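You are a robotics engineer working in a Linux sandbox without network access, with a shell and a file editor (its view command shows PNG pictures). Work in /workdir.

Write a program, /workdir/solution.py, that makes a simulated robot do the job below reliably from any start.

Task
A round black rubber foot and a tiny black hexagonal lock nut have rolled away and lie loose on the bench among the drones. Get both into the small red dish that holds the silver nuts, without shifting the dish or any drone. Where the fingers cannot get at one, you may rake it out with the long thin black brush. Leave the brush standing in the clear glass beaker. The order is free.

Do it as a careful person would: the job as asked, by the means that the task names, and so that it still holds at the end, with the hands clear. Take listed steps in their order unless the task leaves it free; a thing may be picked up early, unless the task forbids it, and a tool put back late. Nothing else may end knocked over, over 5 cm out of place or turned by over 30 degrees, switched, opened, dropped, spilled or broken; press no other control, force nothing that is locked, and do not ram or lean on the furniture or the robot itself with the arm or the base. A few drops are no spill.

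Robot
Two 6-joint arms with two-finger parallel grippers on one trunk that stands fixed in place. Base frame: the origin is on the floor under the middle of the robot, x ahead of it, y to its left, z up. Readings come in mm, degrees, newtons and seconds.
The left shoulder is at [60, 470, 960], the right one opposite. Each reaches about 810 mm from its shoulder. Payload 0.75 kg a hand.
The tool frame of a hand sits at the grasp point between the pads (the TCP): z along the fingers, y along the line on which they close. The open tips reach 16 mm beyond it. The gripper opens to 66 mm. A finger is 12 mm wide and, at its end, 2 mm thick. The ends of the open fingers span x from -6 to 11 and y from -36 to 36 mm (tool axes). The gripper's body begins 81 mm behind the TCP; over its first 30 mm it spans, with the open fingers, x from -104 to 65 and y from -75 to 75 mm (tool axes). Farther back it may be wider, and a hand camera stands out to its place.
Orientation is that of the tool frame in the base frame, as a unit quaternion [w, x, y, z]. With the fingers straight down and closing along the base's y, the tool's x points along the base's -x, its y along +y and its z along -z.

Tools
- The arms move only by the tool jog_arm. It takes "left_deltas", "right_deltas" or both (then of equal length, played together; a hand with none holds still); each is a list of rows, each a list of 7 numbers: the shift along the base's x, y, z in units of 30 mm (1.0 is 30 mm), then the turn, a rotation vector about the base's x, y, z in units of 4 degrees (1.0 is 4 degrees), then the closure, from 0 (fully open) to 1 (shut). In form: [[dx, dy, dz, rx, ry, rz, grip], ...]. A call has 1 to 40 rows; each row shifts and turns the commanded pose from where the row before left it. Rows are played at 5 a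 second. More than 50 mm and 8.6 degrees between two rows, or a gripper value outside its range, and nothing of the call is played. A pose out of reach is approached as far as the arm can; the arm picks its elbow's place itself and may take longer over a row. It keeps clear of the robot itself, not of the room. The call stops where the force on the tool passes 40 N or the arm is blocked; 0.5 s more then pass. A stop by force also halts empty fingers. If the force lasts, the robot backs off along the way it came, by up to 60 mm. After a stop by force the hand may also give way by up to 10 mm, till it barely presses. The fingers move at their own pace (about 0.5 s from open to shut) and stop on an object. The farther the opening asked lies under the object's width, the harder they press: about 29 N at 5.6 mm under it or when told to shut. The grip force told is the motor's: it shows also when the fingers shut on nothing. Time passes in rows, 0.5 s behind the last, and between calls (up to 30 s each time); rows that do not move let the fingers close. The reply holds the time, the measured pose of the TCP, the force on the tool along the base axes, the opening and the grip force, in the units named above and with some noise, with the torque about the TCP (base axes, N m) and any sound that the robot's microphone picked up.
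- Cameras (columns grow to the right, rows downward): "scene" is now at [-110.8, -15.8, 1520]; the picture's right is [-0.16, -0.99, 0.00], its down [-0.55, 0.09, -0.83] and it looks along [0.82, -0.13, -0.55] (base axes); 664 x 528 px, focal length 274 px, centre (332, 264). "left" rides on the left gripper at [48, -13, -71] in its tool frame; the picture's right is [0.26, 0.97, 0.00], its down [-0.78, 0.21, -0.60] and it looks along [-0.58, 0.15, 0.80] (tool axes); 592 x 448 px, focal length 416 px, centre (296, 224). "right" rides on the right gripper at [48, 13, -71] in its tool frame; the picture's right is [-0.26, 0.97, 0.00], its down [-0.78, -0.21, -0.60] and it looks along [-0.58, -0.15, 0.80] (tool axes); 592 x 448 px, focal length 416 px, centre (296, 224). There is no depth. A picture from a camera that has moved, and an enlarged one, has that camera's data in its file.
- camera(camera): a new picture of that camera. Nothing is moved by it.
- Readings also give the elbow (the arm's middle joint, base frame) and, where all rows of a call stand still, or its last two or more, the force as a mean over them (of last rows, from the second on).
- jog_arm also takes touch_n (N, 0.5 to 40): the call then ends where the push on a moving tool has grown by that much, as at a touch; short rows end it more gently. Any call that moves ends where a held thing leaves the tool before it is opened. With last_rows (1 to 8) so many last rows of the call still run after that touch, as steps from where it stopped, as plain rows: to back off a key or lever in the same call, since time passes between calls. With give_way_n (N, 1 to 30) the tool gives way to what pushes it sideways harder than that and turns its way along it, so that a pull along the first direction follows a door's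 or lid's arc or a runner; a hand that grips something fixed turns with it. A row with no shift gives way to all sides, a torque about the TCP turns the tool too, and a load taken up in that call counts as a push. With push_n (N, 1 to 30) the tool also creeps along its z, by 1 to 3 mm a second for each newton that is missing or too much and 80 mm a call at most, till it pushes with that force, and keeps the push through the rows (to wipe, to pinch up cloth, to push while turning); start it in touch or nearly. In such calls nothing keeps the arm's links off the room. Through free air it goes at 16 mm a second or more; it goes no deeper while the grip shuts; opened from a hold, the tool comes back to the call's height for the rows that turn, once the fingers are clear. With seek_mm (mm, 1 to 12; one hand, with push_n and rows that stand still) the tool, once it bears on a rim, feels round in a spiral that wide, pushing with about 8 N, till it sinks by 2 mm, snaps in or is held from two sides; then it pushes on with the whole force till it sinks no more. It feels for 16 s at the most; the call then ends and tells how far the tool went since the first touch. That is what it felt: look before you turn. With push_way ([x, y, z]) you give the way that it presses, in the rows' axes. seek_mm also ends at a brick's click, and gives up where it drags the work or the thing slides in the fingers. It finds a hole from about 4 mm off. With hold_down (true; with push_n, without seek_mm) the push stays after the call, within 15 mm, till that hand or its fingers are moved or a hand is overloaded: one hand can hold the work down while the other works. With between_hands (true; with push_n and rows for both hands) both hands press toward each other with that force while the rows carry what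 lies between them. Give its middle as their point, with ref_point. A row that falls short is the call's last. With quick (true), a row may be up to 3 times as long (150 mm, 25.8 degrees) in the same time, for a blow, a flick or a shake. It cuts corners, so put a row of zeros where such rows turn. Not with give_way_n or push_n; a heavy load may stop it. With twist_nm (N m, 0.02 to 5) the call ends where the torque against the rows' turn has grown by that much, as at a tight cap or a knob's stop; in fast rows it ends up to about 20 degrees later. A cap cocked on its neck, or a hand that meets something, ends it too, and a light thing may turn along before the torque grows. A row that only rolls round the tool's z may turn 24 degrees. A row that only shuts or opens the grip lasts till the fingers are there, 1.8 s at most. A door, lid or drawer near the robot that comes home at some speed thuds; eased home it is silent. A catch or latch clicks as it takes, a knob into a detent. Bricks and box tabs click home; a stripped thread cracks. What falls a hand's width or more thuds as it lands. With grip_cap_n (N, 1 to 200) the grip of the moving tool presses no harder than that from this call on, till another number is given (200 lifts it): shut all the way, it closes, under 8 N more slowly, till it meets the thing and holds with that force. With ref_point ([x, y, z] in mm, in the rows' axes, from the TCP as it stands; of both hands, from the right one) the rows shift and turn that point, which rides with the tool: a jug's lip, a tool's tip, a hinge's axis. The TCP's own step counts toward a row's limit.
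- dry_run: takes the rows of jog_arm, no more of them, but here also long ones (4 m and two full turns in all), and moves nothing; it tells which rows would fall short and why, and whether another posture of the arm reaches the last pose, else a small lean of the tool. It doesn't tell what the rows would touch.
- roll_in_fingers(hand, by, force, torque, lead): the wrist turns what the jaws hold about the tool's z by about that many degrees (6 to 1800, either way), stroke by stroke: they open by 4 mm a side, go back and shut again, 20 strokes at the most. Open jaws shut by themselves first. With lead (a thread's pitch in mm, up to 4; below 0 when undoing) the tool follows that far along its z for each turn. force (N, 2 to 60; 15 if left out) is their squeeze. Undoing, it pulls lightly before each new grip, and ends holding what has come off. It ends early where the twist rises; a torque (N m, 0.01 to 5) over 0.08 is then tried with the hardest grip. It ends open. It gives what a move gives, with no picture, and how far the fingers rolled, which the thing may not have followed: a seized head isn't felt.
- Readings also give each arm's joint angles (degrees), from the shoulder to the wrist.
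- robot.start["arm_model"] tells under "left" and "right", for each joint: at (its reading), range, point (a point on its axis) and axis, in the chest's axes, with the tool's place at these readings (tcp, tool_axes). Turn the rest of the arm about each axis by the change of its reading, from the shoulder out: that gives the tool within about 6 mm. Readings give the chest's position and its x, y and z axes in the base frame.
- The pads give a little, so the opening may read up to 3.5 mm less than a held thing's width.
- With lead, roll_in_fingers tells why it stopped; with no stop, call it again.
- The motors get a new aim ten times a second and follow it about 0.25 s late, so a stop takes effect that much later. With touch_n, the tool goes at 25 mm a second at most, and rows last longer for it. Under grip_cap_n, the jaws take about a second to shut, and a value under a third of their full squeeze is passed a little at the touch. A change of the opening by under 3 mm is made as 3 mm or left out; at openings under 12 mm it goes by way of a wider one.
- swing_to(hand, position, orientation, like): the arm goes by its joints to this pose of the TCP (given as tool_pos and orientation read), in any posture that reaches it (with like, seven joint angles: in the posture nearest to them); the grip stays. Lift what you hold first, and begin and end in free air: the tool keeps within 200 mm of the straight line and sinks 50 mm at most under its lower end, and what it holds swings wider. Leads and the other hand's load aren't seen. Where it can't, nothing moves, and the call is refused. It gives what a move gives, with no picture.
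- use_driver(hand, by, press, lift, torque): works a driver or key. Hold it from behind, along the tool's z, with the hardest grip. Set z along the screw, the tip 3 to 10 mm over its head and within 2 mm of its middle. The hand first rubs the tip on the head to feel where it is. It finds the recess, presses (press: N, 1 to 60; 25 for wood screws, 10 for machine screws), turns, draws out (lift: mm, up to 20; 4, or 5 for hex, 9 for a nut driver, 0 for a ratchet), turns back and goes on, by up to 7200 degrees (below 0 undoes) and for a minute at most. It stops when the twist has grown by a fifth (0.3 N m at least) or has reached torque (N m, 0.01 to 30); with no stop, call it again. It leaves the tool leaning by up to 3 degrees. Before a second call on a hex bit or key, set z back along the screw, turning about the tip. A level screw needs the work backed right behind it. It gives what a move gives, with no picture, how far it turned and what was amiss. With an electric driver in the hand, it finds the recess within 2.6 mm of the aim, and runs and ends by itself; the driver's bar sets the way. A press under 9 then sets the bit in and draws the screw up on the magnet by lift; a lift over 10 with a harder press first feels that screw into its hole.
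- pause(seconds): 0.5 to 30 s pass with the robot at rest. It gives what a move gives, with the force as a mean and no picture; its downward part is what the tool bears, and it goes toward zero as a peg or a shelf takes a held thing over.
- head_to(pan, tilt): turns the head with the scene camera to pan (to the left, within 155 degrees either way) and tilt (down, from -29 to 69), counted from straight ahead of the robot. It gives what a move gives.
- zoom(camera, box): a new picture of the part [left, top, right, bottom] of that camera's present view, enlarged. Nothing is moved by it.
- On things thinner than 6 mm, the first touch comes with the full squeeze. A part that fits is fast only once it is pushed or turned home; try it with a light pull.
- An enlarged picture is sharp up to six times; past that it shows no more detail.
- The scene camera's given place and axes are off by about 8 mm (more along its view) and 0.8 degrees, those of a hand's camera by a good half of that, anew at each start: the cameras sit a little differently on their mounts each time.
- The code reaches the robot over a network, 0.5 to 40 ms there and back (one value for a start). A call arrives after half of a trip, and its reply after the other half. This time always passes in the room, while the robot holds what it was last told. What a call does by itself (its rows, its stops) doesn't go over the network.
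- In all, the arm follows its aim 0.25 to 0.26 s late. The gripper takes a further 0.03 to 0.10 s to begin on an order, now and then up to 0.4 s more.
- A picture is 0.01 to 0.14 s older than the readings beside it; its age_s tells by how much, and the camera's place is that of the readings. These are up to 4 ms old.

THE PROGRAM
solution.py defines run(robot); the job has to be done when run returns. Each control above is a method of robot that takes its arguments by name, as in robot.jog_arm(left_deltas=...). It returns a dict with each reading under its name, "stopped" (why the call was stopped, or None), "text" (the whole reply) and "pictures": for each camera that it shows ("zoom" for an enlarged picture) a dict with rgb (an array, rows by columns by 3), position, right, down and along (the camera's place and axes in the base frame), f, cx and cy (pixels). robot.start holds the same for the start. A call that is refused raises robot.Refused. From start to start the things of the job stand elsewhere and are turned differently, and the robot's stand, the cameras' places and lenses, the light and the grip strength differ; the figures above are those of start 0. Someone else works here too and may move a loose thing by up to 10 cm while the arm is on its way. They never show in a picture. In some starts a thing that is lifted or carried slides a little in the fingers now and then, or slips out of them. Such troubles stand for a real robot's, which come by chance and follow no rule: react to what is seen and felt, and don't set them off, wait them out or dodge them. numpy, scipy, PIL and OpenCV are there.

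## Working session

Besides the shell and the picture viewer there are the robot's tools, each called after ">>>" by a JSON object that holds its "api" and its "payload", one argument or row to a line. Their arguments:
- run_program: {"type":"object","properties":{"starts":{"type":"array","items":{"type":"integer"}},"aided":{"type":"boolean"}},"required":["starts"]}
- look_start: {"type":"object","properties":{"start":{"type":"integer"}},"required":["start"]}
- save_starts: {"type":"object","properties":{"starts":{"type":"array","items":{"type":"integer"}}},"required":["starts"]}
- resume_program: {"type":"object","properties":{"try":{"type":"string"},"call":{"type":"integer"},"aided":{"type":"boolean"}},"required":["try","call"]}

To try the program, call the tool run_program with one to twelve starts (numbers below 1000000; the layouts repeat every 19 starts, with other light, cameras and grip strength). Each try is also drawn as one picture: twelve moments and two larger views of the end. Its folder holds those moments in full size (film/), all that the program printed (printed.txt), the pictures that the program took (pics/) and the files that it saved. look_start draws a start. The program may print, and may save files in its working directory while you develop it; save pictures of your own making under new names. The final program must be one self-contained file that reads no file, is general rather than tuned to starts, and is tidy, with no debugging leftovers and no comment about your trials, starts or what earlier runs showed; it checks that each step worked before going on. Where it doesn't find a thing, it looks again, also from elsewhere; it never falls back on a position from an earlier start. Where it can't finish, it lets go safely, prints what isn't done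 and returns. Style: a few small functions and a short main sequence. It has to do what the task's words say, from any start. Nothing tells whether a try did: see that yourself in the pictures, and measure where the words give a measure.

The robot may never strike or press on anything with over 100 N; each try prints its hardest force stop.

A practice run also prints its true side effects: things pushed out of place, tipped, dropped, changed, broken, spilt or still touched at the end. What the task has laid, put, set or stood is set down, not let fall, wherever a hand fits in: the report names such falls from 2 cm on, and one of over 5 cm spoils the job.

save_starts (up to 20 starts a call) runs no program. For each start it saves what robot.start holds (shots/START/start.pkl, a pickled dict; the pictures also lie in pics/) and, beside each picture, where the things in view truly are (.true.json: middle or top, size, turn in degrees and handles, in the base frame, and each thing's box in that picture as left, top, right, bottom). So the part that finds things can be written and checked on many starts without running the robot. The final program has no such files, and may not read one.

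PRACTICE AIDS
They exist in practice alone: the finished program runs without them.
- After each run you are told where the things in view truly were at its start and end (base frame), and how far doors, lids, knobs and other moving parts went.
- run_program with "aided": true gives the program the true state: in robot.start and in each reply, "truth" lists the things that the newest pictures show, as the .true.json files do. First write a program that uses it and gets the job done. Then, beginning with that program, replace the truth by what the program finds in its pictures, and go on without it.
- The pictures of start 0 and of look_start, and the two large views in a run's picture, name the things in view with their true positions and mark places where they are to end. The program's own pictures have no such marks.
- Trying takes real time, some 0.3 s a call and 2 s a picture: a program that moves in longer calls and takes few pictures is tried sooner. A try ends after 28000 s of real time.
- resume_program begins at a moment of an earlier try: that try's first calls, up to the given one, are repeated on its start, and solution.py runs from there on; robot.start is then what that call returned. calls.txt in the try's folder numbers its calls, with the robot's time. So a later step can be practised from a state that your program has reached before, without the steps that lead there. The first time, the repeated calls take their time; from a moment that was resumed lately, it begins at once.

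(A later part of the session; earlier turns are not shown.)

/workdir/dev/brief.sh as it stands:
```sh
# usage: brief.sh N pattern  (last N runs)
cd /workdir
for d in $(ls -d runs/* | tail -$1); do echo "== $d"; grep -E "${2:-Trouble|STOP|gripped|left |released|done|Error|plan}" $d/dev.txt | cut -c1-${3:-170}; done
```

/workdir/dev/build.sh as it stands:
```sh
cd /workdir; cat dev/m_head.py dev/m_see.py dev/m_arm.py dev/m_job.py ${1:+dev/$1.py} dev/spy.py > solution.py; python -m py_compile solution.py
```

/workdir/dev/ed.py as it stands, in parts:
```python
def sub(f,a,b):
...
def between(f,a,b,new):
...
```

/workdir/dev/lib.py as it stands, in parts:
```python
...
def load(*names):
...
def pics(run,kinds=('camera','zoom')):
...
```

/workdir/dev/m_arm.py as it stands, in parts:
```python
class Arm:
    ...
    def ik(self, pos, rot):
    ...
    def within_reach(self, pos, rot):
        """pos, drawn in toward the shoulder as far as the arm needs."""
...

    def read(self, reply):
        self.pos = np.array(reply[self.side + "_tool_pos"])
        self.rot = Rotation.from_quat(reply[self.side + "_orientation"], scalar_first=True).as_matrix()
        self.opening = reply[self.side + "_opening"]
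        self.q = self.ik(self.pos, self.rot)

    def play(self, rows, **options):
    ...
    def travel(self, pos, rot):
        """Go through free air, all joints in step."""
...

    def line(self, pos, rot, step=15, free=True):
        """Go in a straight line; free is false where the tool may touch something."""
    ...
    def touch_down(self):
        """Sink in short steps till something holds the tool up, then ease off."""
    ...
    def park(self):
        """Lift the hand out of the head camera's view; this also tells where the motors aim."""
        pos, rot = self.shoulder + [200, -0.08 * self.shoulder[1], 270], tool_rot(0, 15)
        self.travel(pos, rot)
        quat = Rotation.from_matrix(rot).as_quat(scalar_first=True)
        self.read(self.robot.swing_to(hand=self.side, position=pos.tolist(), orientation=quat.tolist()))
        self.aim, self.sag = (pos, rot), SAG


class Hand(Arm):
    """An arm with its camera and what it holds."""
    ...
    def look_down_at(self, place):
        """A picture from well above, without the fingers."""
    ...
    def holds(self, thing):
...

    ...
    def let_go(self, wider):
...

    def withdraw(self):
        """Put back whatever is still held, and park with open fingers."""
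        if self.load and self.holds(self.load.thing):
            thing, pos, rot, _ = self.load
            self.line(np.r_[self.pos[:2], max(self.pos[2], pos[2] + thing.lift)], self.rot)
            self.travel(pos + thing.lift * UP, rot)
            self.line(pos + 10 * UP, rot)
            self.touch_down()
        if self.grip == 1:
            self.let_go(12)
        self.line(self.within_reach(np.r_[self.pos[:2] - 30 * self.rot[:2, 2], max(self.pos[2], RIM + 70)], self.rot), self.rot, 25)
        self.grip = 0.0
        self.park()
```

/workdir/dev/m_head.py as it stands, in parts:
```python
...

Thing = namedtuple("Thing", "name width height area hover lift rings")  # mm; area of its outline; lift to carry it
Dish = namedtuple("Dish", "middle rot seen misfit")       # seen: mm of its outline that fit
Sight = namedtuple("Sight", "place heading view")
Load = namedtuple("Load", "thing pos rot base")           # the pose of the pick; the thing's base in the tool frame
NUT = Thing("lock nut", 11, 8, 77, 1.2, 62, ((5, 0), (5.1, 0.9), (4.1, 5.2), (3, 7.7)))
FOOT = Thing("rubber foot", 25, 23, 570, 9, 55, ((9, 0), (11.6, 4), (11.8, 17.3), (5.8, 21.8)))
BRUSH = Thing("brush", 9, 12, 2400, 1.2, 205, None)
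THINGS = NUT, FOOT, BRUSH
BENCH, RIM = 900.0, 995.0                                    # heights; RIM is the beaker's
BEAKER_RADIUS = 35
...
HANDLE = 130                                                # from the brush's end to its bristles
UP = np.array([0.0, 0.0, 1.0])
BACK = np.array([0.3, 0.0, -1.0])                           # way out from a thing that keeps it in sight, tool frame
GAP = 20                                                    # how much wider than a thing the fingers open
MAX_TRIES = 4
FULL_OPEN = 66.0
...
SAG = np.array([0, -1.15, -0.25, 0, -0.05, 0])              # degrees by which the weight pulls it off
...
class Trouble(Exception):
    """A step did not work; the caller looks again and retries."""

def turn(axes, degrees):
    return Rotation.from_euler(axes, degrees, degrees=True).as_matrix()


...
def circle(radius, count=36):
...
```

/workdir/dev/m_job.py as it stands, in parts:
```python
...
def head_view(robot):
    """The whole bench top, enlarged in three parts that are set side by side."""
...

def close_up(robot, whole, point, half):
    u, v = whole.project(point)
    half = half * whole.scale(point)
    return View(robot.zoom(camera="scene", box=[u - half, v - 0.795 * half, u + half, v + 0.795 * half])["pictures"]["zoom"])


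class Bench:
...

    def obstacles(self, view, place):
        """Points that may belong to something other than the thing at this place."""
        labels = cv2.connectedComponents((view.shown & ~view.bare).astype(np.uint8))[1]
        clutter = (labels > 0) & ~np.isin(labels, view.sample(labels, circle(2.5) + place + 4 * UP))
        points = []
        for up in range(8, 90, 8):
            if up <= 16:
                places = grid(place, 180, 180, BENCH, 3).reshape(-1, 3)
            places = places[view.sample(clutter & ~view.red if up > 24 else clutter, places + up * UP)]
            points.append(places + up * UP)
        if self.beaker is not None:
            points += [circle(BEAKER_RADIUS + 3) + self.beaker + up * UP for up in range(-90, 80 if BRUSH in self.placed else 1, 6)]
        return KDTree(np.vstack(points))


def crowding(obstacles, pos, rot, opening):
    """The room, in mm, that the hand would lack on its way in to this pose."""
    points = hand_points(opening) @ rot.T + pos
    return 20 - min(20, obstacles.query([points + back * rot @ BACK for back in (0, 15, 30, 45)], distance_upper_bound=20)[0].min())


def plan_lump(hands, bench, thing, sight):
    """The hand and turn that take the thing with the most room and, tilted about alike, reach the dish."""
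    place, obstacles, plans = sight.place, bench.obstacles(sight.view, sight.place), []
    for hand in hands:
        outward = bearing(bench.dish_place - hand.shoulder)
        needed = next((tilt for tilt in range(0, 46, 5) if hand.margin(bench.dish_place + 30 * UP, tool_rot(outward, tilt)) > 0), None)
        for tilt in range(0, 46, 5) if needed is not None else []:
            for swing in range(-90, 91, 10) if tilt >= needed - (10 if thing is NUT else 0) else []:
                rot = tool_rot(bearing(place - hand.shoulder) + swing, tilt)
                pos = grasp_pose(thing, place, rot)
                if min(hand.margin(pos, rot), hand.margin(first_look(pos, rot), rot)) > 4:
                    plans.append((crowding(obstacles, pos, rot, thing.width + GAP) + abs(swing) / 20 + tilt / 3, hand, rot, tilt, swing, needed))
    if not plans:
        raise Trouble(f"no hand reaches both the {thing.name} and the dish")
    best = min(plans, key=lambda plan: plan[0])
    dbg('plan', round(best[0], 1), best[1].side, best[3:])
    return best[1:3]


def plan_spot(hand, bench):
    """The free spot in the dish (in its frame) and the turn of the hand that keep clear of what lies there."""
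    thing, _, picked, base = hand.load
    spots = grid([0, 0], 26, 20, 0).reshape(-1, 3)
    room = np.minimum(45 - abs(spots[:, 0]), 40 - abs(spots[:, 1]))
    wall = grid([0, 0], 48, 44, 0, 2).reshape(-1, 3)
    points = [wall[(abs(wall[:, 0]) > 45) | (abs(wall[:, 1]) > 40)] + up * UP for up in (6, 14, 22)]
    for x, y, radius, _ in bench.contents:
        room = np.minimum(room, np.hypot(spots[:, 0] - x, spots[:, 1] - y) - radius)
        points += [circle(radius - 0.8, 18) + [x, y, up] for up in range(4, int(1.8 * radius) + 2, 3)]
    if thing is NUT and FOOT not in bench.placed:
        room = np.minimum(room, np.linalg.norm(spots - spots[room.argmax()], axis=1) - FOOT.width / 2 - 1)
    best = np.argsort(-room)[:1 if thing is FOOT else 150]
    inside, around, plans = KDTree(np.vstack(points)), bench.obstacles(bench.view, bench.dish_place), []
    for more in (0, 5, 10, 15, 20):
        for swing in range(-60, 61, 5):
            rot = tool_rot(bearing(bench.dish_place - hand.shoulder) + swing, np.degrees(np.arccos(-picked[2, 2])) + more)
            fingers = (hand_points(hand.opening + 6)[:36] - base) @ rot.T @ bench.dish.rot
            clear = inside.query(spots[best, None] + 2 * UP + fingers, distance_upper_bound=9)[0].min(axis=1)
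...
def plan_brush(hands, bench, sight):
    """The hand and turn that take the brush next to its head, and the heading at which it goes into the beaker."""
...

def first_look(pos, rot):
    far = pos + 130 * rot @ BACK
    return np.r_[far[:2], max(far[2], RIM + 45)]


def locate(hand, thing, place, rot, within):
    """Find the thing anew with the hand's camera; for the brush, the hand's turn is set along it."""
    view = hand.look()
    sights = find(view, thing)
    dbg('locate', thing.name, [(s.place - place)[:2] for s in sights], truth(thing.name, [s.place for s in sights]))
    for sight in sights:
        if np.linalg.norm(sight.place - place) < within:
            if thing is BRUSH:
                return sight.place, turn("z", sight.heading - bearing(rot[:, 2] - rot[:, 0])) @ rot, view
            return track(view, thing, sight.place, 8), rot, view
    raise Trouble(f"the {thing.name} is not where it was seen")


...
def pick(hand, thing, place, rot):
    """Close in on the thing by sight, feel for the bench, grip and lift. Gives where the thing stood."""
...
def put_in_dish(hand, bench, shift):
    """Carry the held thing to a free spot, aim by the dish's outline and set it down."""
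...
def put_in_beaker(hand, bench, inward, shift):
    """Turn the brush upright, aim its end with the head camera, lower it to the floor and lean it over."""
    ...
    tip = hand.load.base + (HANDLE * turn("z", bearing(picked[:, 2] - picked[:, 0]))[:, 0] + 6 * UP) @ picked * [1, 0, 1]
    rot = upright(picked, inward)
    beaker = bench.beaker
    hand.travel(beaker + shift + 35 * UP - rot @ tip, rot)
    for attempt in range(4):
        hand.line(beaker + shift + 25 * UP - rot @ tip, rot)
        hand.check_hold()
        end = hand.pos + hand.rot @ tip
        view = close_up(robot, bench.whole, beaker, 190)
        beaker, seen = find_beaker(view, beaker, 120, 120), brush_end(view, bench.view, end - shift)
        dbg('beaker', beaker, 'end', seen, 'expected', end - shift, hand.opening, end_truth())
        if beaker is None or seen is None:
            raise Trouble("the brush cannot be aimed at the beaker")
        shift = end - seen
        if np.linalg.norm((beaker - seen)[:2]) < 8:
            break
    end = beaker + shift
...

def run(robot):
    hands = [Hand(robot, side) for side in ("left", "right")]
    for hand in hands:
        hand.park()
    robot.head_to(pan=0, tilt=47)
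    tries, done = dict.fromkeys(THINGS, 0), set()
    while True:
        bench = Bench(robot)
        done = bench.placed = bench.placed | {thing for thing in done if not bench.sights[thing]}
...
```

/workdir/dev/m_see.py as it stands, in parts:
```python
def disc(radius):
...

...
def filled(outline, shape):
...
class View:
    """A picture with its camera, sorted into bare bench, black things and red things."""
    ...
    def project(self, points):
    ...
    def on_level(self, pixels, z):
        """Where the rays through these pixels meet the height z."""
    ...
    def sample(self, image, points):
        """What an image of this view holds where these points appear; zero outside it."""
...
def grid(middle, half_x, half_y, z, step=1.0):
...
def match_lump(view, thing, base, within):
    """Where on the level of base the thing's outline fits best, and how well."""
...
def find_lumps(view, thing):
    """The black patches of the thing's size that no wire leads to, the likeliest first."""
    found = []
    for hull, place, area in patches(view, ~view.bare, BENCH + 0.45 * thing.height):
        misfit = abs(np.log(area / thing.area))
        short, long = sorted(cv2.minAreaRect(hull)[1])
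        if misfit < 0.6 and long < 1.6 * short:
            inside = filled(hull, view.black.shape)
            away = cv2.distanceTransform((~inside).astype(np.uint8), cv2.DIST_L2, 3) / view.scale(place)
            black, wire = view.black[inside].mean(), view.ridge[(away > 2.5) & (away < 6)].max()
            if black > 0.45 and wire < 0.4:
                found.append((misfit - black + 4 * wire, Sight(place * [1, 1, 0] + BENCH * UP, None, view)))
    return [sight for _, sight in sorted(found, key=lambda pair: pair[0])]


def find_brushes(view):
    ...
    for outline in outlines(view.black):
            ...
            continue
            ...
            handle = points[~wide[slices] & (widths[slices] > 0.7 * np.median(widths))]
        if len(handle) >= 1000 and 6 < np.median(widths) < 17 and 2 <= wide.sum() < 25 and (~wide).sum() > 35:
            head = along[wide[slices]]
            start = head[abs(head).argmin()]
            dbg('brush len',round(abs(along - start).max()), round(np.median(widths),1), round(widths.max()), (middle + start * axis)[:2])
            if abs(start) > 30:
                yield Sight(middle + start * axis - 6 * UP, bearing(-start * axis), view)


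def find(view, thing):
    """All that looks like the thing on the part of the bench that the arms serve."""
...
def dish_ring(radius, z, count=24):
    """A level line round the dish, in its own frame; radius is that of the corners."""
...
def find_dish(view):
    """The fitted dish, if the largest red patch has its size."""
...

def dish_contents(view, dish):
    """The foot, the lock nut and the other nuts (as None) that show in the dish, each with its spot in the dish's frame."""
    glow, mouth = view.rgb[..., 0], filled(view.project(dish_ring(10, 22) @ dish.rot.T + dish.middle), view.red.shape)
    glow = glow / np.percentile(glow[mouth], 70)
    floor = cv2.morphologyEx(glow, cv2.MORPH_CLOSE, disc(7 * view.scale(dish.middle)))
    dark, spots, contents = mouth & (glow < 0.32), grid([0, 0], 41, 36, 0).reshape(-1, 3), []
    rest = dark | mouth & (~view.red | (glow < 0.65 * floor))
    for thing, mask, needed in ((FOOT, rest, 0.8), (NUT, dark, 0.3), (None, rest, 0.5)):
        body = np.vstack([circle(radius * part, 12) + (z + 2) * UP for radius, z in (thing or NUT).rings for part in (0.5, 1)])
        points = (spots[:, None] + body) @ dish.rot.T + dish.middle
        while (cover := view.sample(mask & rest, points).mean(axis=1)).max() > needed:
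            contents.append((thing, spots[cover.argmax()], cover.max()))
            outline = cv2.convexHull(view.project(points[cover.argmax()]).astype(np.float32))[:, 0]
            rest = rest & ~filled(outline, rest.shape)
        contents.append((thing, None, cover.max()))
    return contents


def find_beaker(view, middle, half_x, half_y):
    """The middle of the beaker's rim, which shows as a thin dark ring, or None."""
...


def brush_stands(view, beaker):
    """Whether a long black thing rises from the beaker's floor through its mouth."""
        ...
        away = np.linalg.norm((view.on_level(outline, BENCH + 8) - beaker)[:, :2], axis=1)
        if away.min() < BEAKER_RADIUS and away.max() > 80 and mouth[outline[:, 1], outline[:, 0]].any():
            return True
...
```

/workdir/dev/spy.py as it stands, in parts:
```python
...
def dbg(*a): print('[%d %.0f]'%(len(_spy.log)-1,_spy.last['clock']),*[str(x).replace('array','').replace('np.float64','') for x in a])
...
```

```bash
cd /workdir/dev; python - <<'E'
from ed import *
between('m_see.py','def dish_contents','def find_beaker','''def dish_contents(view, dish):
    """The things that show in the dish, each with its spot in the dish's frame."""
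    scale, mouth = view.scale(dish.middle), filled(view.project(dish_ring(10, 22) @ dish.rot.T + dish.middle), view.red.shape)
    glow = view.rgb[..., 0] * mouth / np.percentile(view.rgb[mouth, 0], 70)
    dark, spots, contents = mouth & (glow < 0.32), grid([0, 0], 41, 36, 0).reshape(-1, 3), []
    rest = dark | mouth & (~view.red | (glow < 0.65 * cv2.morphologyEx(glow, cv2.MORPH_CLOSE, disc(7 * scale))))
    for thing, mask, needed in ((FOOT, rest, 0.8), (NUT, dark, 0.25), (SPARE, rest, 0.6)):
        body = np.vstack([circle(radius * part, 12) + (z + 2) * UP for radius, z in thing.rings for part in (0.5, 1)])
        points = (spots[:, None] + body) @ dish.rot.T + dish.middle
        while (cover := view.sample(mask & rest, points).mean(axis=1)).max() > needed:
            contents.append((thing, spots[cover.argmax()]))
            outline = cv2.convexHull(view.project(points[cover.argmax()]).astype(np.float32))[:, 0]
            rest = rest & (cv2.distanceTransform(np.uint8(~filled(outline, rest.shape)), cv2.DIST_L2, 3) > scale * thing.width / 10)
    return contents


''')
sub('m_see.py','''            dbg('brush len',round(abs(along - start).max()), round(np.median(widths),1), round(widths.max()), (middle + start * axis)[:2])
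            if abs(start) > 30:
''','''            if abs(along - start).max() > HANDLE - 12:
''')
sub('m_see.py','6 < np.median(widths) < 17','4 < np.median(widths) < 14.5')
sub('m_see.py','''            if black > 0.45 and wire < 0.4:
                found.append((misfit - black + 4 * wire, Sight(place * [1, 1, 0] + BENCH * UP, None, view)))''','''            if black > 0.45 and wire < 0.4:
                base, score = match_lump(view, thing, place * [1, 1, 0] + BENCH * UP, 6)
                found += [(misfit - black + 4 * wire - score, Sight(base, None, view))] * int(score > thing.likeness)''')
sub('m_see.py','away.min() < BEAKER_RADIUS and','away.min() < BEAKER_RADIUS + 15 and')
sub('m_head.py','"name width height area hover lift rings")','"name width height area likeness hover lift rings")')
sub('m_head.py','77, 1.2, 62','77, 0.45, 1.2, 62')
sub('m_head.py','570, 9, 55','570, 0.6, 9, 55')
sub('m_head.py','2400, 1.2, 205, None)','None, None, 1.2, 205, None)\nSPARE = NUT._replace(name="silver nut")')
between('m_job.py','def close_up','    def obstacles','''def close_up(robot, camera, view, point, half):
    """An enlargement of the camera's view that reaches half millimetres to either side of the point."""
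    size = view.size * min(2 * half * view.scale(point) / view.size[0], 1)
    corner = np.clip(view.project(point) - size / 2, 0, view.size - size)
    near = View(robot.zoom(camera=camera, box=np.r_[corner, corner + size].round(2).tolist())["pictures"]["zoom"])
    near.eye = view.eye
    return near


class Bench:
    """What the cameras have shown of the bench."""

    def __init__(self, robot):
        self.robot, self.placed, self.misses = robot, set(), []
        self.survey()

    def survey(self):
        """Look anew with the head camera; both hands are parked."""
        self.whole, self.view = head_view(self.robot)
        self.beaker, self.dish, self.sights = None, None, {thing: [] for thing in THINGS}
        self.add("scene", self.whole, self.view)
        if self.beaker is not None and brush_stands(self.view, self.beaker):
            self.placed.add(BRUSH)

    def add(self, camera, whole, view):
        """Take from this view what is not yet known."""
        if self.beaker is None:
            self.beaker = find_beaker(view, [500, 150], 230, 400)
        if (dish := find_dish(view)) and dish.seen > 240:
            contents = dish_contents(close_up(self.robot, camera, whole, dish.middle, 150), dish)
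            self.placed |= {thing for thing, _ in contents}
            dbg('contents', *[t.name[0] + '(%d,%d)' % tuple(s[:2]) for t, s in contents])
            if self.dish is None:
                self.dish, self.contents = dish._replace(middle=view.on_level(view.project(dish.middle), BENCH)), contents
        for thing in THINGS:
            self.sights[thing] += [sight for sight in find(view, thing)
                                   if all(np.linalg.norm(sight.place - miss) > 8 for miss in self.misses)]
        dbg('bench: beaker', self.beaker, 'dish', self.dish and self.dish.middle[:2], 'sights', [[s.place[:2].round().tolist() for s in v] for v in self.sights.values()], 'placed', [t.name[0] for t in self.placed])

    def shows(self, thing):
        return thing in self.placed or self.sights[thing] and (self.beaker if thing is BRUSH else self.dish) is not None

    def search(self, hands, thing):
        """Look from above with the hands' cameras till the thing and its goal are known."""
        for hand in hands:
            places = [np.array([x, np.sign(hand.shoulder[1]) * y, BENCH]) for x, y in ((420, 60), (420, 290), (570, 300), (570, 130))]
            for place in ([self.dish.middle] if self.dish else []) + places:
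                view = hand.look_down_at(place)
                self.add(hand.side, view, view)
                if self.shows(thing):
                    return hand.park()
            hand.park()
        self.misses = []
        raise Trouble(f"the {thing.name} or its goal is nowhere in sight")

''')
s=open('m_job.py').read().replace('bench.dish_place','bench.dish.middle');open('m_job.py','w').write(s)
sub('m_job.py','''    for x, y, radius, _ in bench.contents:
        room = np.minimum(room, np.hypot(spots[:, 0] - x, spots[:, 1] - y) - radius)
        points += [circle(radius - 0.8, 18) + [x, y, up] for up in range(4, int(1.8 * radius) + 2, 3)]
''','''    for other, spot in bench.contents:
        room = np.minimum(room, np.linalg.norm(spots - spot, axis=1) - other.width / 2)
        points += [circle(other.width / 2 - 1, 18) + spot + up * UP for up in range(4, other.height + 3, 3)]
''')
between('m_job.py','def first_look','def locate','''def first_look(pos, rot):
    """The place on the way in to a grasp where the fingers are still higher than the beaker."""
    way = rot @ BACK
    return pos + way * max(130, (RIM + 45 - pos[2]) / way[2])


''')
sub('m_job.py','for back in (0, 15, 30, 45)]','for back in (0, 15, 30, 45, 70, 100)]')
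sub('m_job.py','close_up(robot, bench.whole, beaker, 190)','close_up(robot, "scene", bench.whole, beaker, 190)')
sub('m_job.py','''    raise Trouble(f"the {thing.name} is not where it was seen")''','''    raise Missing(f"the {thing.name} is not where it was seen")''')
sub('m_head.py','''def turn(axes''','''class Missing(Trouble):
    """A hand's camera does not show the thing where it was expected."""


def turn(axes''')
between('m_job.py','def run(robot)',None,'''def attempt(hands, bench, thing):
    """One go at bringing the thing to its goal."""
    if not bench.shows(thing):
        bench.search(hands if thing is BRUSH else hands[::-1], thing)
    if thing in bench.placed:
        return
    sight = bench.sights[thing][0]
    try:
        if thing is BRUSH:
            hand, rot, inward = plan_brush(hands, bench, sight)
            put_in_beaker(hand, bench, inward, pick(hand, thing, sight.place, rot) - sight.place)
        else:
            hand, rot = plan_lump(hands, bench, thing, sight)
            put_in_dish(hand, bench, pick(hand, thing, sight.place, rot) - sight.place)
    except Missing:
        bench.misses.append(sight.place)
        raise


def run(robot):
    hands = [Hand(robot, side) for side in ("left", "right")]
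    for hand in hands:
        hand.park()
    robot.head_to(pan=0, tilt=47)
    bench = Bench(robot)
    for thing in [thing for thing in THINGS for _ in range(MAX_TRIES)] * 2:
        if thing in bench.placed:
            continue
        try:
            attempt(hands, bench, thing)
        except (Trouble, robot.Refused) as trouble:
            print("Trouble:", trouble)
        if not all([hand.withdraw() for hand in hands]):
            break
        bench.survey()
    undone = [thing.name for thing in THINGS if thing not in bench.placed]
    print("Not done: " + ", ".join(undone) if undone else "All done.")
''')
between('m_arm.py','    def withdraw',None,'''    def put_back(self):
        """Set what is held down where it was taken."""
        thing, pos, rot, _ = self.load
        self.line(np.r_[self.pos[:2], max(self.pos[2], pos[2] + thing.lift)], self.rot)
        self.travel(pos + thing.lift * UP, rot)
        self.line(pos + 10 * UP, rot)
        self.touch_down()

    def withdraw(self):
        """Put back whatever is still held and park with open fingers. Tells whether the hand got there."""
        for _ in range(3):
            try:
                if self.load and self.holds(self.load.thing):
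                    self.put_back()
                if self.grip == 1:
                    self.let_go(12)
                if not self.parked:
                    above = np.r_[self.pos[:2] - 30 * self.rot[:2, 2], max(self.pos[2], RIM + 70)]
                    self.line(self.within_reach(above, self.rot), self.rot, 25)
                    self.grip = 0.0
                    self.park()
                return True
            except (Trouble, self.robot.Refused) as trouble:
                print("Trouble:", trouble)
        self.let_go(12)
        return False
''')
sub('m_arm.py','''        self.aim, self.sag = (pos, rot), SAG''','''        self.aim, self.sag, self.parked = (pos, rot), SAG, True''')
sub('m_arm.py','''        self.q = self.ik(self.pos, self.rot)
''','''        self.q, self.parked = self.ik(self.pos, self.rot), False
''')
sub('m_head.py','MAX_TRIES = 4','MAX_TRIES = 3')
E
cat > t3.py <<'E'
from lib import *
globals().update(load('m_head','m_see'))
def show(run,k,P):
    v=View(P[k]);d=find_dish(v)
    if not d: return
    c=dish_contents(v,d)
    print(run,k,'sc%.1f seen %d'%(v.scale(d.middle),d.seen),*[t.name[0]+'(%d,%d)'%tuple(s[:2]) for t,s in c])
for run,ks in (('018_start1/',(10,93,245)),('018_start2/',(10,57,119)),('018_start4/',(10,59,140)),('014',(10,49,54,121,172)),('016',(84,))):
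    P,L=pics(run)
    for k in ks: show(run,k,P)
E
python t3.py; sh build.sh; cat replay.py
```

```text
018_start1/ 10 sc2.2 seen 317 s(-1,-18) s(-21,11) s(28,16) s(2,18) s(22,-16) s(-24,-14)
018_start1/ 93 sc2.2 seen 313 l(-4,-1) s(2,18) s(22,-16) s(-21,11) s(28,16) s(-1,-18) s(-24,-14)
018_start1/ 245 sc2.2 seen 316 r(12,3) l(-6,3) s(-24,-15) s(-21,11) s(28,16) s(2,18) s(23,-17)
018_start2/ 10 sc2.3 seen 330 s(-21,10) s(-24,-15) s(28,16) s(1,17) s(-1,-18) s(21,-17)
018_start2/ 57 sc2.2 seen 329 l(-11,4) s(22,-16) s(-20,12) s(-23,-14) s(28,16) s(0,-17) s(2,17)
018_start2/ 119 sc2.3 seen 331 r(7,-4) l(-21,2) s(28,16) s(-23,-15) s(2,17) s(22,-16) s(-21,16)
018_start4/ 10 sc2.3 seen 340 s(22,-16) s(-21,11) s(-1,-18) s(28,16) s(-24,-14) s(2,18)
018_start4/ 59 sc2.3 seen 340 l(-21,1) s(22,-16) s(-1,-18) s(28,16) s(1,18) s(-24,-15) s(-20,15)
018_start4/ 140 sc2.3 seen 340 r(9,0) l(-22,0) s(28,16) s(1,18) s(-24,-15) s(-20,15) s(24,-15)
014 10 sc2.2 seen 321 s(20,-12) s(-3,-19) s(-29,-17) s(-23,15) s(0,17) s(23,13)
014 49 sc2.2 seen 320 l(27,11) s(20,-12) s(-22,15) s(-2,-19) s(-29,-17) s(0,16)
014 54 sc2.2 seen 320 l(28,12) s(-3,-19) s(20,-12) s(-22,15) s(-29,-17) s(0,17)
014 121 sc2.2 seen 320 r(-14,1) s(20,-12) s(0,17) s(-3,-19) s(23,12) s(-29,-17) s(-24,17)
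014 172 sc2.2 seen 321 r(-14,2) s(20,-12) s(-3,-19) s(0,17) s(22,13) s(-29,-17)
016 84 sc2.2 seen 321 r(-13,-2) l(-18,12) s(-3,-18) s(20,-12) s(0,16) s(22,12) s(-36,36)
"""Replays a log's replies to the present solution.py as long as the kinds of calls agree."""
import sys,os;sys.path.insert(0,'/workdir/dev')
from lib import *
P,L=pics(sys.argv[1]);calls=[e for e in L[1:] if e[2] is not None]
class R:
    start=L[0][2];i=0
    class Refused(Exception):pass
    def __getattr__(s,n):
        def f(**kw):
            j=s.i
            while j<len(calls) and calls[j][0]!=n and calls[j][0]=='jog_arm': j+=1
            if j<len(calls) and calls[j][0]==n: s.i=j+1;return calls[j][2]
            if n=='jog_arm': return [c for c in calls[:s.i] if c[0] in('jog_arm','swing_to')][-1][2]
            raise SystemExit(f'log differs at {s.i}: {n}')
        return f
os.makedirs('/tmp/rp',exist_ok=True);os.chdir('/tmp/rp');g={};exec(compile(open('/workdir/solution.py').read(),'solution.py','exec'),g)
try: g['run'](R())
finally: print(open('dev.txt').read())
```

>>> {"api": "run_program", "payload": {
  "starts": [5,7,8,4],
  "aided": true
}}

```text
start 5: the program ran to its end; ended at 220 s after 178 calls; force stops 0; side effects: none; picture: runs/019_start5/film.png
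truly, at the start (base frame, mm): rubber foot middle [383.0, -51.0, 911.0], turned -35.0 degrees; nut dish middle [494.0, 27.0, 911.0], turned -55.0 degrees; lock nut middle [410.0, -213.0, 904.0], turned -70.0 degrees; flux brush middle [397.0, 152.0, 906.0], turned -90.0 degrees; lab beaker middle [604.0, 274.0, 947.0], turned 91.0 degrees; propeller nut middle [441.0, -175.0, 938.0], turned -90.0 degrees; long-range drone motor middle [441.0, -175.0, 920.0], turned to 0.0 degrees (shut 0.0, open 360.0); spare nut middle [496.0, 3.0, 906.0], turned -48.0 degrees; screw-on propeller middle [373.0, -425.0, 1000.0], turned -90.0 degrees; cargo drone motor middle [379.0, -436.0, 987.0], turned to -0.0 degrees (shut 0.0, open 360.0); spare nut middle [519.0, 15.0, 906.0], turned -19.0 degrees; long-range drone middle [534.0, -305.0, 945.0], turned -94.0 degrees; long-range drone motor middle [411.0, -418.0, 920.0], turned to 0.0 degrees (shut 0.0, open 360.0); propeller middle [581.0, -141.0, 904.0], turned 157.0 degrees; scout drone motor middle [728.0, 213.0, 1059.0], turned to -0.0 degrees (shut 0.0, open 360.0)
truly, at the end (base frame, mm): rubber foot middle [487.0, 34.0, 913.0], turned -39.0 degrees; nut dish middle [495.0, 26.0, 911.0], turned -55.0 degrees; lock nut middle [509.0, 7.0, 906.0], turned -12.0 degrees; flux brush middle [609.0, 258.0, 977.0], turned 129.0 degrees; lab beaker middle [604.0, 274.0, 947.0], turned 91.0 degrees; cargo drone tracking ball middle [411.0, -509.0, 1109.0], turned 178.0 degrees; cargo drone tracking ball middle [411.0, -493.0, 1076.0], turned 178.0 degrees; screw-on propeller middle [373.0, -425.0, 1000.0], turned -90.0 degrees; cargo drone motor middle [379.0, -436.0, 987.0], turned to -0.0 degrees (shut 0.0, open 360.0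); propeller nut middle [411.0, -418.0, 938.0], turned -90.0 degrees; long-range drone motor middle [411.0, -418.0, 920.0], turned to 0.0 degrees (shut 0.0, open 360.0); cargo drone middle [489.0, -578.0, 1000.0], turned 178.0 degrees; screw-on propeller middle [360.0, -720.0, 1000.0], turned -90.0 degrees; cargo drone motor middle [370.0, -713.0, 987.0], turned to -0.0 degrees (shut 0.0, open 360.0); screw-on propeller middle [585.0, -432.0, 1000.0], turned -90.0 degrees; cargo drone motor middle [591.0, -443.0, 987.0], turned to -0.0 degrees (shut 0.0, open 360.0)
truly, parts that move: long-range drone motor turns from 0 (shut) to 360 (open) degrees: 0 at the start, 0 to 0 on the way, 0 at the end; cargo drone motor turns from 0 (shut) to 360 (open) degrees: -0 at the start, -0 to -0 on the way, -0 at the end; long-range drone motor turns from 0 (shut) to 360 (open) degrees: 0 at the start, 0 to 0 on the way, 0 at the end; scout drone motor turns from 0 (shut) to 360 (open) degrees: -0 at the start, -0 to -0 on the way, -0 at the end; cargo drone motor turns from 0 (shut) to 360 (open) degrees: -0 at the start, -0 to -0 on the way, -0 at the end; long-range drone motor turns from 0 (shut) to 360 (open) degrees: 0 at the start, 0 to 0 on the way, 0 at the end; cargo drone motor turns from 0 (shut) to 360 (open) degrees: -0 at the start, -0 to -0 on the way, -0 at the end; cargo drone motor turns from 0 (shut) to 360 (open) degrees: -0 at the start, -0 to -0 on the way, -0 at the end

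start 7: the program ran to its end; ended at 198 s after 163 calls; force stops 0; side effects: none; picture: runs/019_start7/film.png
truly, at the start (base frame, mm): rubber foot middle [377.0, -143.0, 911.0], turned 45.0 degrees; nut dish middle [516.0, -59.0, 911.0], turned 107.0 degrees; flux brush middle [397.0, 52.0, 906.0], turned -90.0 degrees; lab beaker middle [606.0, 271.0, 947.0], turned 144.0 degrees; propeller nut middle [441.0, -275.0, 938.0], turned -90.0 degrees; long-range drone motor middle [441.0, -275.0, 920.0], turned to 0.0 degrees (shut 0.0, open 360.0); spare nut middle [499.0, -63.0, 906.0], turned 156.0 degrees; spare nut middle [508.0, -85.0, 906.0], turned 122.0 degrees; spare nut middle [496.0, -40.0, 906.0], turned 142.0 degrees; spare nut middle [522.0, -35.0, 906.0], turned 113.0 degrees; spare nut middle [534.0, -55.0, 906.0], turned 130.0 degrees; spare nut middle [540.0, -81.0, 906.0], turned 126.0 degrees; propeller middle [582.0, -241.0, 904.0], turned 157.0 degrees
truly, at the end (base frame, mm): rubber foot middle [518.0, -70.0, 913.0], turned -20.0 degrees; nut dish middle [516.0, -59.0, 911.0], turned 107.0 degrees; lock nut middle [515.0, -50.0, 906.0], turned 33.0 degrees; flux brush middle [618.0, 251.0, 971.0], turned 131.0 degrees; lab beaker middle [606.0, 271.0, 947.0], turned 144.0 degrees; cargo drone tracking ball middle [412.0, -609.0, 1109.0], turned 178.0 degrees; cargo drone tracking ball middle [411.0, -593.0, 1076.0], turned 178.0 degrees; screw-on propeller middle [373.0, -525.0, 1000.0], turned -90.0 degrees; cargo drone motor middle [379.0, -536.0, 987.0], turned to -0.0 degrees (shut 0.0, open 360.0); propeller nut middle [412.0, -518.0, 938.0], turned -90.0 degrees; long-range drone motor middle [412.0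, -518.0, 920.0], turned to 0.0 degrees (shut 0.0, open 360.0); propeller nut middle [441.0, -275.0, 938.0], turned -90.0 degrees; long-range drone motor middle [441.0, -275.0, 920.0], turned to 0.0 degrees (shut 0.0, open 360.0); long-range drone middle [535.0, -405.0, 945.0], turned -94.0 degrees; screw-on propeller middle [585.0, -532.0, 1000.0], turned -90.0 degrees; cargo drone middle [489.0, -678.0, 1000.0], turned 178.0 degrees
truly, parts that move: long-range drone motor turns from 0 (shut) to 360 (open) degrees: 0 at the start, 0 to 0 on the way, 0 at the end; cargo drone motor turns from 0 (shut) to 360 (open) degrees: -0 at the start, -0 to -0 on the way, -0 at the end; long-range drone motor turns from 0 (shut) to 360 (open) degrees: 0 at the start, 0 to 0 on the way, 0 at the end; long-range drone motor turns from 0 (shut) to 360 (open) degrees: 0 at the start, 0 to 0 on the way, 0 at the end; cargo drone motor turns from 0 (shut) to 360 (open) degrees: -0 at the start, -0 to -0 on the way, -0 at the end; cargo drone motor turns from 0 (shut) to 360 (open) degrees: -0 at the start, -0 to -0 on the way, -0 at the end; long-range drone motor turns from 0 (shut) to 360 (open) degrees: 0 at the start, 0 to 0 on the way, 0 at the end; training drone motor turns from 0 (shut) to 360 (open) degrees: -0 at the start, -0 to -0 on the way, -0 at the end

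start 8: the program ran to its end; ended at 706 s after 612 calls; force stops 0; side effects: none; picture: runs/019_start8/film.png
truly, at the start (base frame, mm): rubber foot middle [462.0, -156.0, 911.0], turned -162.0 degrees; nut dish middle [506.0, -3.0, 911.0], turned 67.0 degrees; lock nut middle [410.0, -263.0, 904.0], turned -70.0 degrees; flux brush middle [397.0, 102.0, 906.0], turned -90.0 degrees; lab beaker middle [480.0, 129.0, 947.0], turned 84.0 degrees; propeller nut middle [441.0, -225.0, 938.0], turned -90.0 degrees; long-range drone motor middle [441.0, -225.0, 920.0], turned to 0.0 degrees (shut 0.0, open 360.0); spare nut middle [503.0, 25.0, 906.0], turned 102.0 degrees; spare nut middle [526.0, 12.0, 906.0], turned 73.0 degrees; spare nut middle [510.0, -36.0, 906.0], turned 86.0 degrees; screw-on propeller middle [373.0, -475.0, 1000.0], turned -90.0 degrees; cargo drone motor middle [379.0, -486.0, 987.0], turned to -0.0 degrees (shut 0.0, open 360.0); long-range drone middle [535.0, -355.0, 945.0], turned -94.0 degrees; long-range drone motor middle [412.0, -468.0, 920.0], turned to 0.0 degrees (shut 0.0, open 360.0); propeller middle [582.0, -191.0, 904.0], turned 157.0 degrees
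truly, at the end (base frame, mm): rubber foot middle [467.0, -151.0, 911.0], turned -171.0 degrees; nut dish middle [506.0, -3.0, 911.0], turned 67.0 degrees; lock nut middle [384.0, -221.0, 904.0], turned -44.0 degrees; flux brush middle [476.0, 108.0, 977.0], turned 118.0 degrees; lab beaker middle [480.0, 129.0, 947.0], turned 84.0 degrees; cargo drone tracking ball middle [412.0, -559.0, 1109.0], turned 178.0 degrees; cargo drone tracking ball middle [411.0, -543.0, 1076.0], turned 178.0 degrees; screw-on propeller middle [373.0, -475.0, 1000.0], turned -90.0 degrees; cargo drone motor middle [379.0, -486.0, 987.0], turned to -0.0 degrees (shut 0.0, open 360.0); propeller nut middle [412.0, -468.0, 938.0], turned -90.0 degrees; long-range drone motor middle [412.0, -468.0, 920.0], turned to 0.0 degrees (shut 0.0, open 360.0); cargo drone middle [489.0, -628.0, 1000.0], turned 178.0 degrees; propeller nut middle [441.0, -225.0, 938.0], turned -90.0 degrees; screw-on propeller middle [585.0, -482.0, 1000.0], turned -90.0 degrees; long-range drone motor middle [441.0, -225.0, 920.0], turned to 0.0 degrees (shut 0.0, open 360.0); cargo drone motor middle [591.0, -493.0, 987.0], turned to -0.0 degrees (shut 0.0, open 360.0)
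truly, parts that move: long-range drone motor turns from 0 (shut) to 360 (open) degrees: 0 at the start, 0 to 0 on the way, 0 at the end; cargo drone motor turns from 0 (shut) to 360 (open) degrees: -0 at the start, -0 to -0 on the way, -0 at the end; long-range drone motor turns from 0 (shut) to 360 (open) degrees: 0 at the start, 0 to 0 on the way, 0 at the end; cargo drone motor turns from 0 (shut) to 360 (open) degrees: -0 at the start, -0 to -0 on the way, -0 at the end; cargo drone motor turns from 0 (shut) to 360 (open) degrees: -0 at the start, -0 to -0 on the way, -0 at the end; cargo drone motor turns from 0 (shut) to 360 (open) degrees: -0 at the start, -0 to -0 on the way, -0 at the end; long-range drone motor turns from 0 (shut) to 360 (open) degrees: 0 at the start, 0 to 0 on the way, 0 at the end; box clasp turns from 0 (shut) to 120 (open) degrees: 0 at the start, 0 to 0 on the way, 0 at the end

start 4: the program ran to its end; ended at 193 s after 182 calls; force stops 0; side effects: none; picture: runs/019_start4/film.png
truly, at the start (base frame, mm): rubber foot middle [360.0, -198.0, 911.0], turned -88.0 degrees; nut dish middle [449.0, -89.0, 911.0], turned -87.0 degrees; lock nut middle [360.0, -313.0, 904.0], turned -70.0 degrees; flux brush middle [347.0, 52.0, 906.0], turned -90.0 degrees; lab beaker middle [544.0, 247.0, 947.0], turned 72.0 degrees; propeller nut middle [391.0, -275.0, 938.0], turned -90.0 degrees; long-range drone motor middle [391.0, -275.0, 920.0], turned to 0.0 degrees (shut 0.0, open 360.0); spare nut middle [438.0, -111.0, 906.0], turned -80.0 degrees; spare nut middle [464.0, -112.0, 906.0], turned -51.0 degrees; spare nut middle [466.0, -89.0, 906.0], turned -38.0 degrees; propeller middle [532.0, -241.0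, 904.0], turned 157.0 degrees; long-range drone middle [485.0, -405.0, 945.0], turned -94.0 degrees; propeller nut middle [590.0, -286.0, 938.0], turned -90.0 degrees; screw-on propeller middle [323.0, -525.0, 1000.0], turned -90.0 degrees; calibration key middle [605.0, 563.0, 945.0], slid to -0.0 (shut 0.0, open 2.0); cargo drone motor middle [329.0, -536.0, 987.0], turned to -0.0 degrees (shut 0.0, open 360.0)
truly, at the end (base frame, mm): rubber foot middle [447.0, -82.0, 913.0], turned -80.0 degrees; nut dish middle [449.0, -88.0, 911.0], turned -87.0 degrees; lock nut middle [453.0, -112.0, 906.0], turned -25.0 degrees; flux brush middle [347.0, 52.0, 906.0], turned -90.0 degrees; lab beaker middle [544.0, 247.0, 947.0], turned 72.0 degrees; cargo drone tracking ball middle [362.0, -609.0, 1109.0], turned 178.0 degrees; cargo drone tracking ball middle [361.0, -593.0, 1076.0], turned 178.0 degrees; screw-on propeller middle [323.0, -525.0, 1000.0], turned -90.0 degrees; cargo drone motor middle [329.0, -536.0, 987.0], turned to -0.0 degrees (shut 0.0, open 360.0); propeller nut middle [362.0, -518.0, 938.0], turned -90.0 degrees; long-range drone motor middle [362.0, -518.0, 920.0], turned to 0.0 degrees (shut 0.0, open 360.0); propeller nut middle [391.0, -275.0, 938.0], turned -90.0 degrees; long-range drone motor middle [391.0, -275.0, 920.0], turned to 0.0 degrees (shut 0.0, open 360.0); screw-on propeller middle [535.0, -532.0, 1000.0], turned -90.0 degrees; long-range drone middle [485.0, -405.0, 945.0], turned -94.0 degrees; cargo drone motor middle [541.0, -543.0, 987.0], turned to -0.0 degrees (shut 0.0, open 360.0)
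truly, parts that move: long-range drone motor turns from 0 (shut) to 360 (open) degrees: 0 at the start, 0 to 0 on the way, 0 at the end; calibration key slides from 0 (shut) to 2 (open) mm: -0 at the start, -0 to -0 on the way, -0 at the end; cargo drone motor turns from 0 (shut) to 360 (open) degrees: -0 at the start, -0 to -0 on the way, -0 at the end; long-range drone motor turns from 0 (shut) to 360 (open) degrees: 0 at the start, 0 to 0 on the way, 0 at the end; long-range drone motor turns from 0 (shut) to 360 (open) degrees: 0 at the start, 0 to 0 on the way, 0 at the end; cargo drone motor turns from 0 (shut) to 360 (open) degrees: -0 at the start, -0 to -0 on the way, -0 at the end; long-range drone motor turns from 0 (shut) to 360 (open) degrees: 0 at the start, 0 to 0 on the way, 0 at the end; cargo drone motor turns from 0 (shut) to 360 (open) degrees: -0 at the start, -0 to -0 on the way, -0 at the end
```

```bash
cd /workdir; sh dev/brief.sh 4 "Trouble|gripped|left |released|done|Error|plan|contents" 150
```

```text
== runs/019_start4
[10 7] contents s(22,-16) s(28,16) s(-1,-18) s(-24,-15) s(-21,11) s(2,18)
[10 7] plan 16.0 right (0, -70, 0)
[32 34] gripped 9.8 900.2 [5.7, 3.3, 6.2]
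[50 55] left ('err', ([-2.2, -0.7]), 'z', 902.0, 'tilt', 0, 'dish', [449.0, -88.0])
[58 61] contents l(-22,-3) s(21,-16) s(27,16) s(1,18) s(-2,-18) s(-22,13) s(-25,-14)
[58 61] plan 0.0 right (0, 0, 0)
[82 89] gripped 20.8 900.1 [2.3, 2.4, 6.9]
[99 108] left ('err', ([-1.9,  2.7]), 'z', 902.0, 'tilt', 0, 'dish', [449.0, -88.0])
[107 114] contents r(6,-1) l(-22,-1) l(21,-10) s(27,16) s(-25,-15) s(1,18) s(-22,15) s(-7,-30)
[107 114] plan 1.0 left ((-44.629189858292186), 30, 0, -20)
Trouble: the brush is not where it was seen
[118 126] contents r(6,-2) l(-22,1) s(27,16) s(1,18) s(-25,-15) s(21,-16) s(-22,15) s(-7,-30)
[121 130] contents r(4,-1) l(-20,-2) s(19,-18) s(-23,11) s(27,16) s(0,18) s(-8,-31) s(-27,-16)
[123 136] plan 2.1 left ((-44.629189858292186), 35, 0, -20)
Trouble: the brush is not where it was seen
[134 148] contents r(6,-2) l(-22,1) s(27,16) s(1,18) s(-25,-15) s(21,-16) s(-22,15) s(-7,-31)
[137 152] contents r(6,-2) l(-19,-2) s(19,-17) s(-23,11) s(27,16) s(0,18) s(-26,-15) s(-7,-30)
Trouble: no hand reaches both the brush and the beaker
[146 159] contents r(6,-2) l(-22,1) s(27,16) s(1,18) s(-25,-15) s(21,-16) s(-22,15) s(-7,-30)
[149 163] contents r(5,-2) l(-21,-6) s(20,-17) s(-21,11) s(27,15) s(1,17) s(-7,-31) s(-26,-17)
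Trouble: no hand reaches both the brush and the beaker
[158 170] contents r(6,-2) l(-22,0) s(27,16) s(1,18) s(-25,-15) s(21,-16) s(-22,14) s(-7,-30)
[161 174] contents r(4,-1) l(-21,-3) s(20,-17) s(1,18) s(-22,12) s(27,16) s(-7,-31) s(-26,-15)
Trouble: no hand reaches both the brush and the beaker
[170 182] contents r(6,-2) l(-22,1) s(27,16) s(1,18) s(-25,-15) s(21,-16) s(-22,15) s(-7,-31)
[173 186] contents r(6,-2) l(-21,-3) s(19,-17) s(27,17) s(-22,12) s(0,18) s(-7,-30) s(-27,-16)
Trouble: no hand reaches both the brush and the beaker
[182 193] contents r(6,-2) l(-22,1) s(27,16) s(1,18) s(-25,-15) s(21,-16) s(-22,15) s(-7,-31)
Not done: brush
== runs/019_start5
[10 8] contents s(22,-16) s(-24,-15) s(28,16) s(1,18) s(-1,-18) s(-21,11)
[10 8] plan 20.4 right (20, -70, 30)
[33 38] gripped 9.3 902.7 [0.8, 0.1, 6.8]
[48 57] left ('err', ([0.4, 1.4]), 'z', 902.0, 'tilt', 0, 'dish', [494.0, 27.0])
[56 64] contents l(-21,0) s(28,16) s(1,18) s(-1,-18) s(22,-16) s(-24,-14) s(-21,12)
[56 64] plan 6.7 left (20, 0, 20)
[77 91] gripped 21.2 902.7 [-2.3, 4.2, -1.7]
[95 111] left ('err', ([1.1, 2. ]), 'z', 902.0, 'tilt', 0, 'dish', [495.0, 26.0])
[103 118] contents r(10,0) l(-21,1) s(28,16) s(1,17) s(-24,-15) s(22,-16) s(-21,12)
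[103 118] plan 1.0 left ((-38.688816002136974), 30, 0, -20)
[123 145] gripped 6.4 902.2 [-2.0, 1.1, 6.2]
[137 172] released ('brush-beaker', ([  5., -16.,  30.]), [902.0, 1053.0], 'tilt', 85, 'beaker', [604.0, 274.0, 947.0], 0)
[145 179] contents r(10,0) l(-20,3) s(28,16) s(-24,-14) s(1,17) s(22,-16) s(-22,14)
[148 183] contents r(10,1) l(-19,-1) l(4,-17) s(21,-16) s(-25,-14) s(-21,12) s(28,16) s(1,19)
[151 186] contents r(10,1) l(-19,-1) s(20,-16) s(27,16) s(-25,-14) s(-22,11) s(0,18) s(-2,-18)
[162 203] contents r(12,0) l(-23,3) s(-24,-14) s(2,18) s(28,16) s(-1,-18) s(-20,15)
[165 205] contents r(12,0) l(-23,3) s(2,18) s(-24,-15) s(28,16) s(-1,-18) s(-20,15)
Trouble: the brush or its goal is nowhere in sight
[178 219] contents r(10,-1) l(-20,2) s(28,16) s(1,18) s(-24,-14) s(22,-16) s(-21,14)
All done.
== runs/019_start7
[10 9] contents s(-2,-20) s(24,13) s(-23,14) s(0,16) s(-29,-18) s(20,-14)
[10 9] plan 16.7 right (5, -70, 15)
[32 37] gripped 9.6 900.5 [2.3, 1.5, 6.9]
[47 57] left ('err', ([-0.1,  0.3]), 'z', 902.0, 'tilt', 0, 'dish', [516.0, -59.0])
[55 63] contents l(11,2) s(-2,-20) s(24,13) s(0,16) s(-29,-18) s(20,-13) s(-23,14)
[55 63] plan 5.0 right (15, 0, 15)
Trouble: the rubber foot is no longer before the fingers
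[68 78] contents l(11,2) s(24,13) s(0,16) s(20,-14) s(-23,14) s(-2,-20) s(-29,-18)
[68 78] plan 7.5 right (15, 50, 15)
[90 106] gripped 21.4 901.3 [2.0, 0.8, 5.6]
[106 124] left ('err', ([-0.1,  3.3]), 'z', 902.0, 'tilt', 0, 'dish', [516.0, -59.0])
[114 131] contents r(-13,-2) l(9,1) l(0,-13) s(24,13) s(20,-13) s(-23,15) s(0,16)
[114 131] plan 1.0 left ((-39.25951462532221), 30, 0, -20)
[135 159] gripped 5.9 903.3 [-0.8, 2.6, 5.3]
[155 190] released ('brush-beaker', ([ 12., -20.,  24.]), [894.0, 1048.0], 'tilt', 59, 'beaker', [606.0, 271.0, 947.0], 0)
[163 197] contents r(-13,-2) l(9,1) l(1,-14) s(24,13) s(21,-13) s(-23,14) s(0,16)
All done.
== runs/019_start8
[10 9] contents s(-1,-20) s(21,-13) s(-28,-18) s(-22,14) s(1,16) s(24,13)
[10 9] plan 17.4 right (5, -80, 15)
[33 38] gripped 8.7 899.8 [4.1, 0.6, 7.0]
Trouble: the right arm cannot reach there
[59 70] contents s(-1,-20) s(-28,-17) s(21,-13) s(-22,15) s(24,13) s(1,16)
[59 70] plan 20.3 right (5, -80, 15)
[83 100] gripped 8.4 899.8 [5.6, 4.1, 10.1]
Trouble: the right arm cannot reach there
[109 133] contents s(-21,14) s(-1,-20) s(-28,-18) s(25,13) s(1,16) s(21,-13)
[109 133] plan 20.4 right (5, 0, 15)
Trouble: the lock nut is no longer before the fingers
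[122 147] contents s(-28,-17) s(-1,-20) s(25,13) s(-21,14) s(1,16) s(21,-13)
[122 147] plan 5.0 right (15, 0, 15)
[145 175] gripped 20.1 901.8 [7.3, 5.5, 0.5]
Trouble: the right arm cannot reach there
[171 200] contents s(-22,15) s(-1,-20) s(1,16) s(-28,-17) s(21,-13) s(24,13)
[171 200] plan 5.0 right (15, 0, 15)
[194 228] gripped 17.9 908.0 [1.4, 0.0, 7.2]
Trouble: the right arm cannot reach there
[218 252] contents s(-22,15) s(-1,-20) s(1,16) s(-28,-17) s(24,13) s(21,-13)
[218 252] plan 5.0 right (15, 0, 15)
[242 281] gripped 21.3 901.6 [-0.1, 0.4, 5.5]
Trouble: the right arm cannot reach there
[268 307] contents s(-1,-20) s(-28,-17) s(-22,15) s(1,16) s(22,-13) s(25,13)
[268 307] plan 5.3 left ((-40.73968140761102), 30, 16, 0)
[288 335] gripped 5.7 903.5 [-6.8, 6.4, 1.0]
[311 369] released ('brush-beaker', ([ -4., -21.,  30.]), [900.0, 1054.0], 'tilt', 79, 'beaker', [480.0, 129.0, 947.0], 0)
[319 376] contents s(-1,-20) s(-28,-17) s(-22,14) s(1,16) s(22,-13) s(25,13)
[319 376] plan 2.7 right (5, -20, 15)
[343 405] gripped 8.4 900.5 [-4.8, -5.3, 2.2]
Trouble: the right arm cannot reach there
[369 433] contents s(-1,-20) s(21,-13) s(-28,-18) s(25,12) s(1,16) s(-22,14)
[369 433] plan 2.9 right (5, -20, 15)
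[392 461] gripped 8.7 900.4 [3.7, 1.7, 8.5]
Trouble: the right arm cannot reach there
[417 489] contents s(-1,-20) s(21,-13) s(-22,14) s(1,16) s(-28,-18) s(25,12)
[417 489] plan 3.0 right (5, -20, 15)
[441 518] gripped 8.4 900.7 [-3.0, -3.0, 1.9]
Trouble: the right arm cannot reach there
[466 545] contents s(-1,-20) s(21,-13) s(-28,-18) s(1,16) s(25,13) s(-22,14)
[466 545] plan 5.0 right (15, 0, 15)
[489 574] gripped 20.5 901.9 [11.8, 9.2, 1.4]
Trouble: the right arm cannot reach there
[515 599] contents s(-1,-20) s(-28,-17) s(1,16) s(22,-13) s(24,13) s(-21,14)
[515 599] plan 5.0 right (15, 0, 15)
[538 627] gripped 20.5 901.7 [7.1, 6.0, -0.2]
Trouble: the right arm cannot reach there
[564 652] contents s(-1,-20) s(-28,-17) s(21,-13) s(1,16) s(24,13) s(-21,14)
[564 652] plan 5.0 right (15, 0, 15)
[586 680] gripped 20.9 901.9 [1.5, 0.8, -0.4]
Trouble: the right arm cannot reach there
[612 705] contents s(-1,-20) s(1,16) s(-28,-17) s(22,-13) s(24,13) s(-22,15)
Not done: lock nut, rubber foot
```

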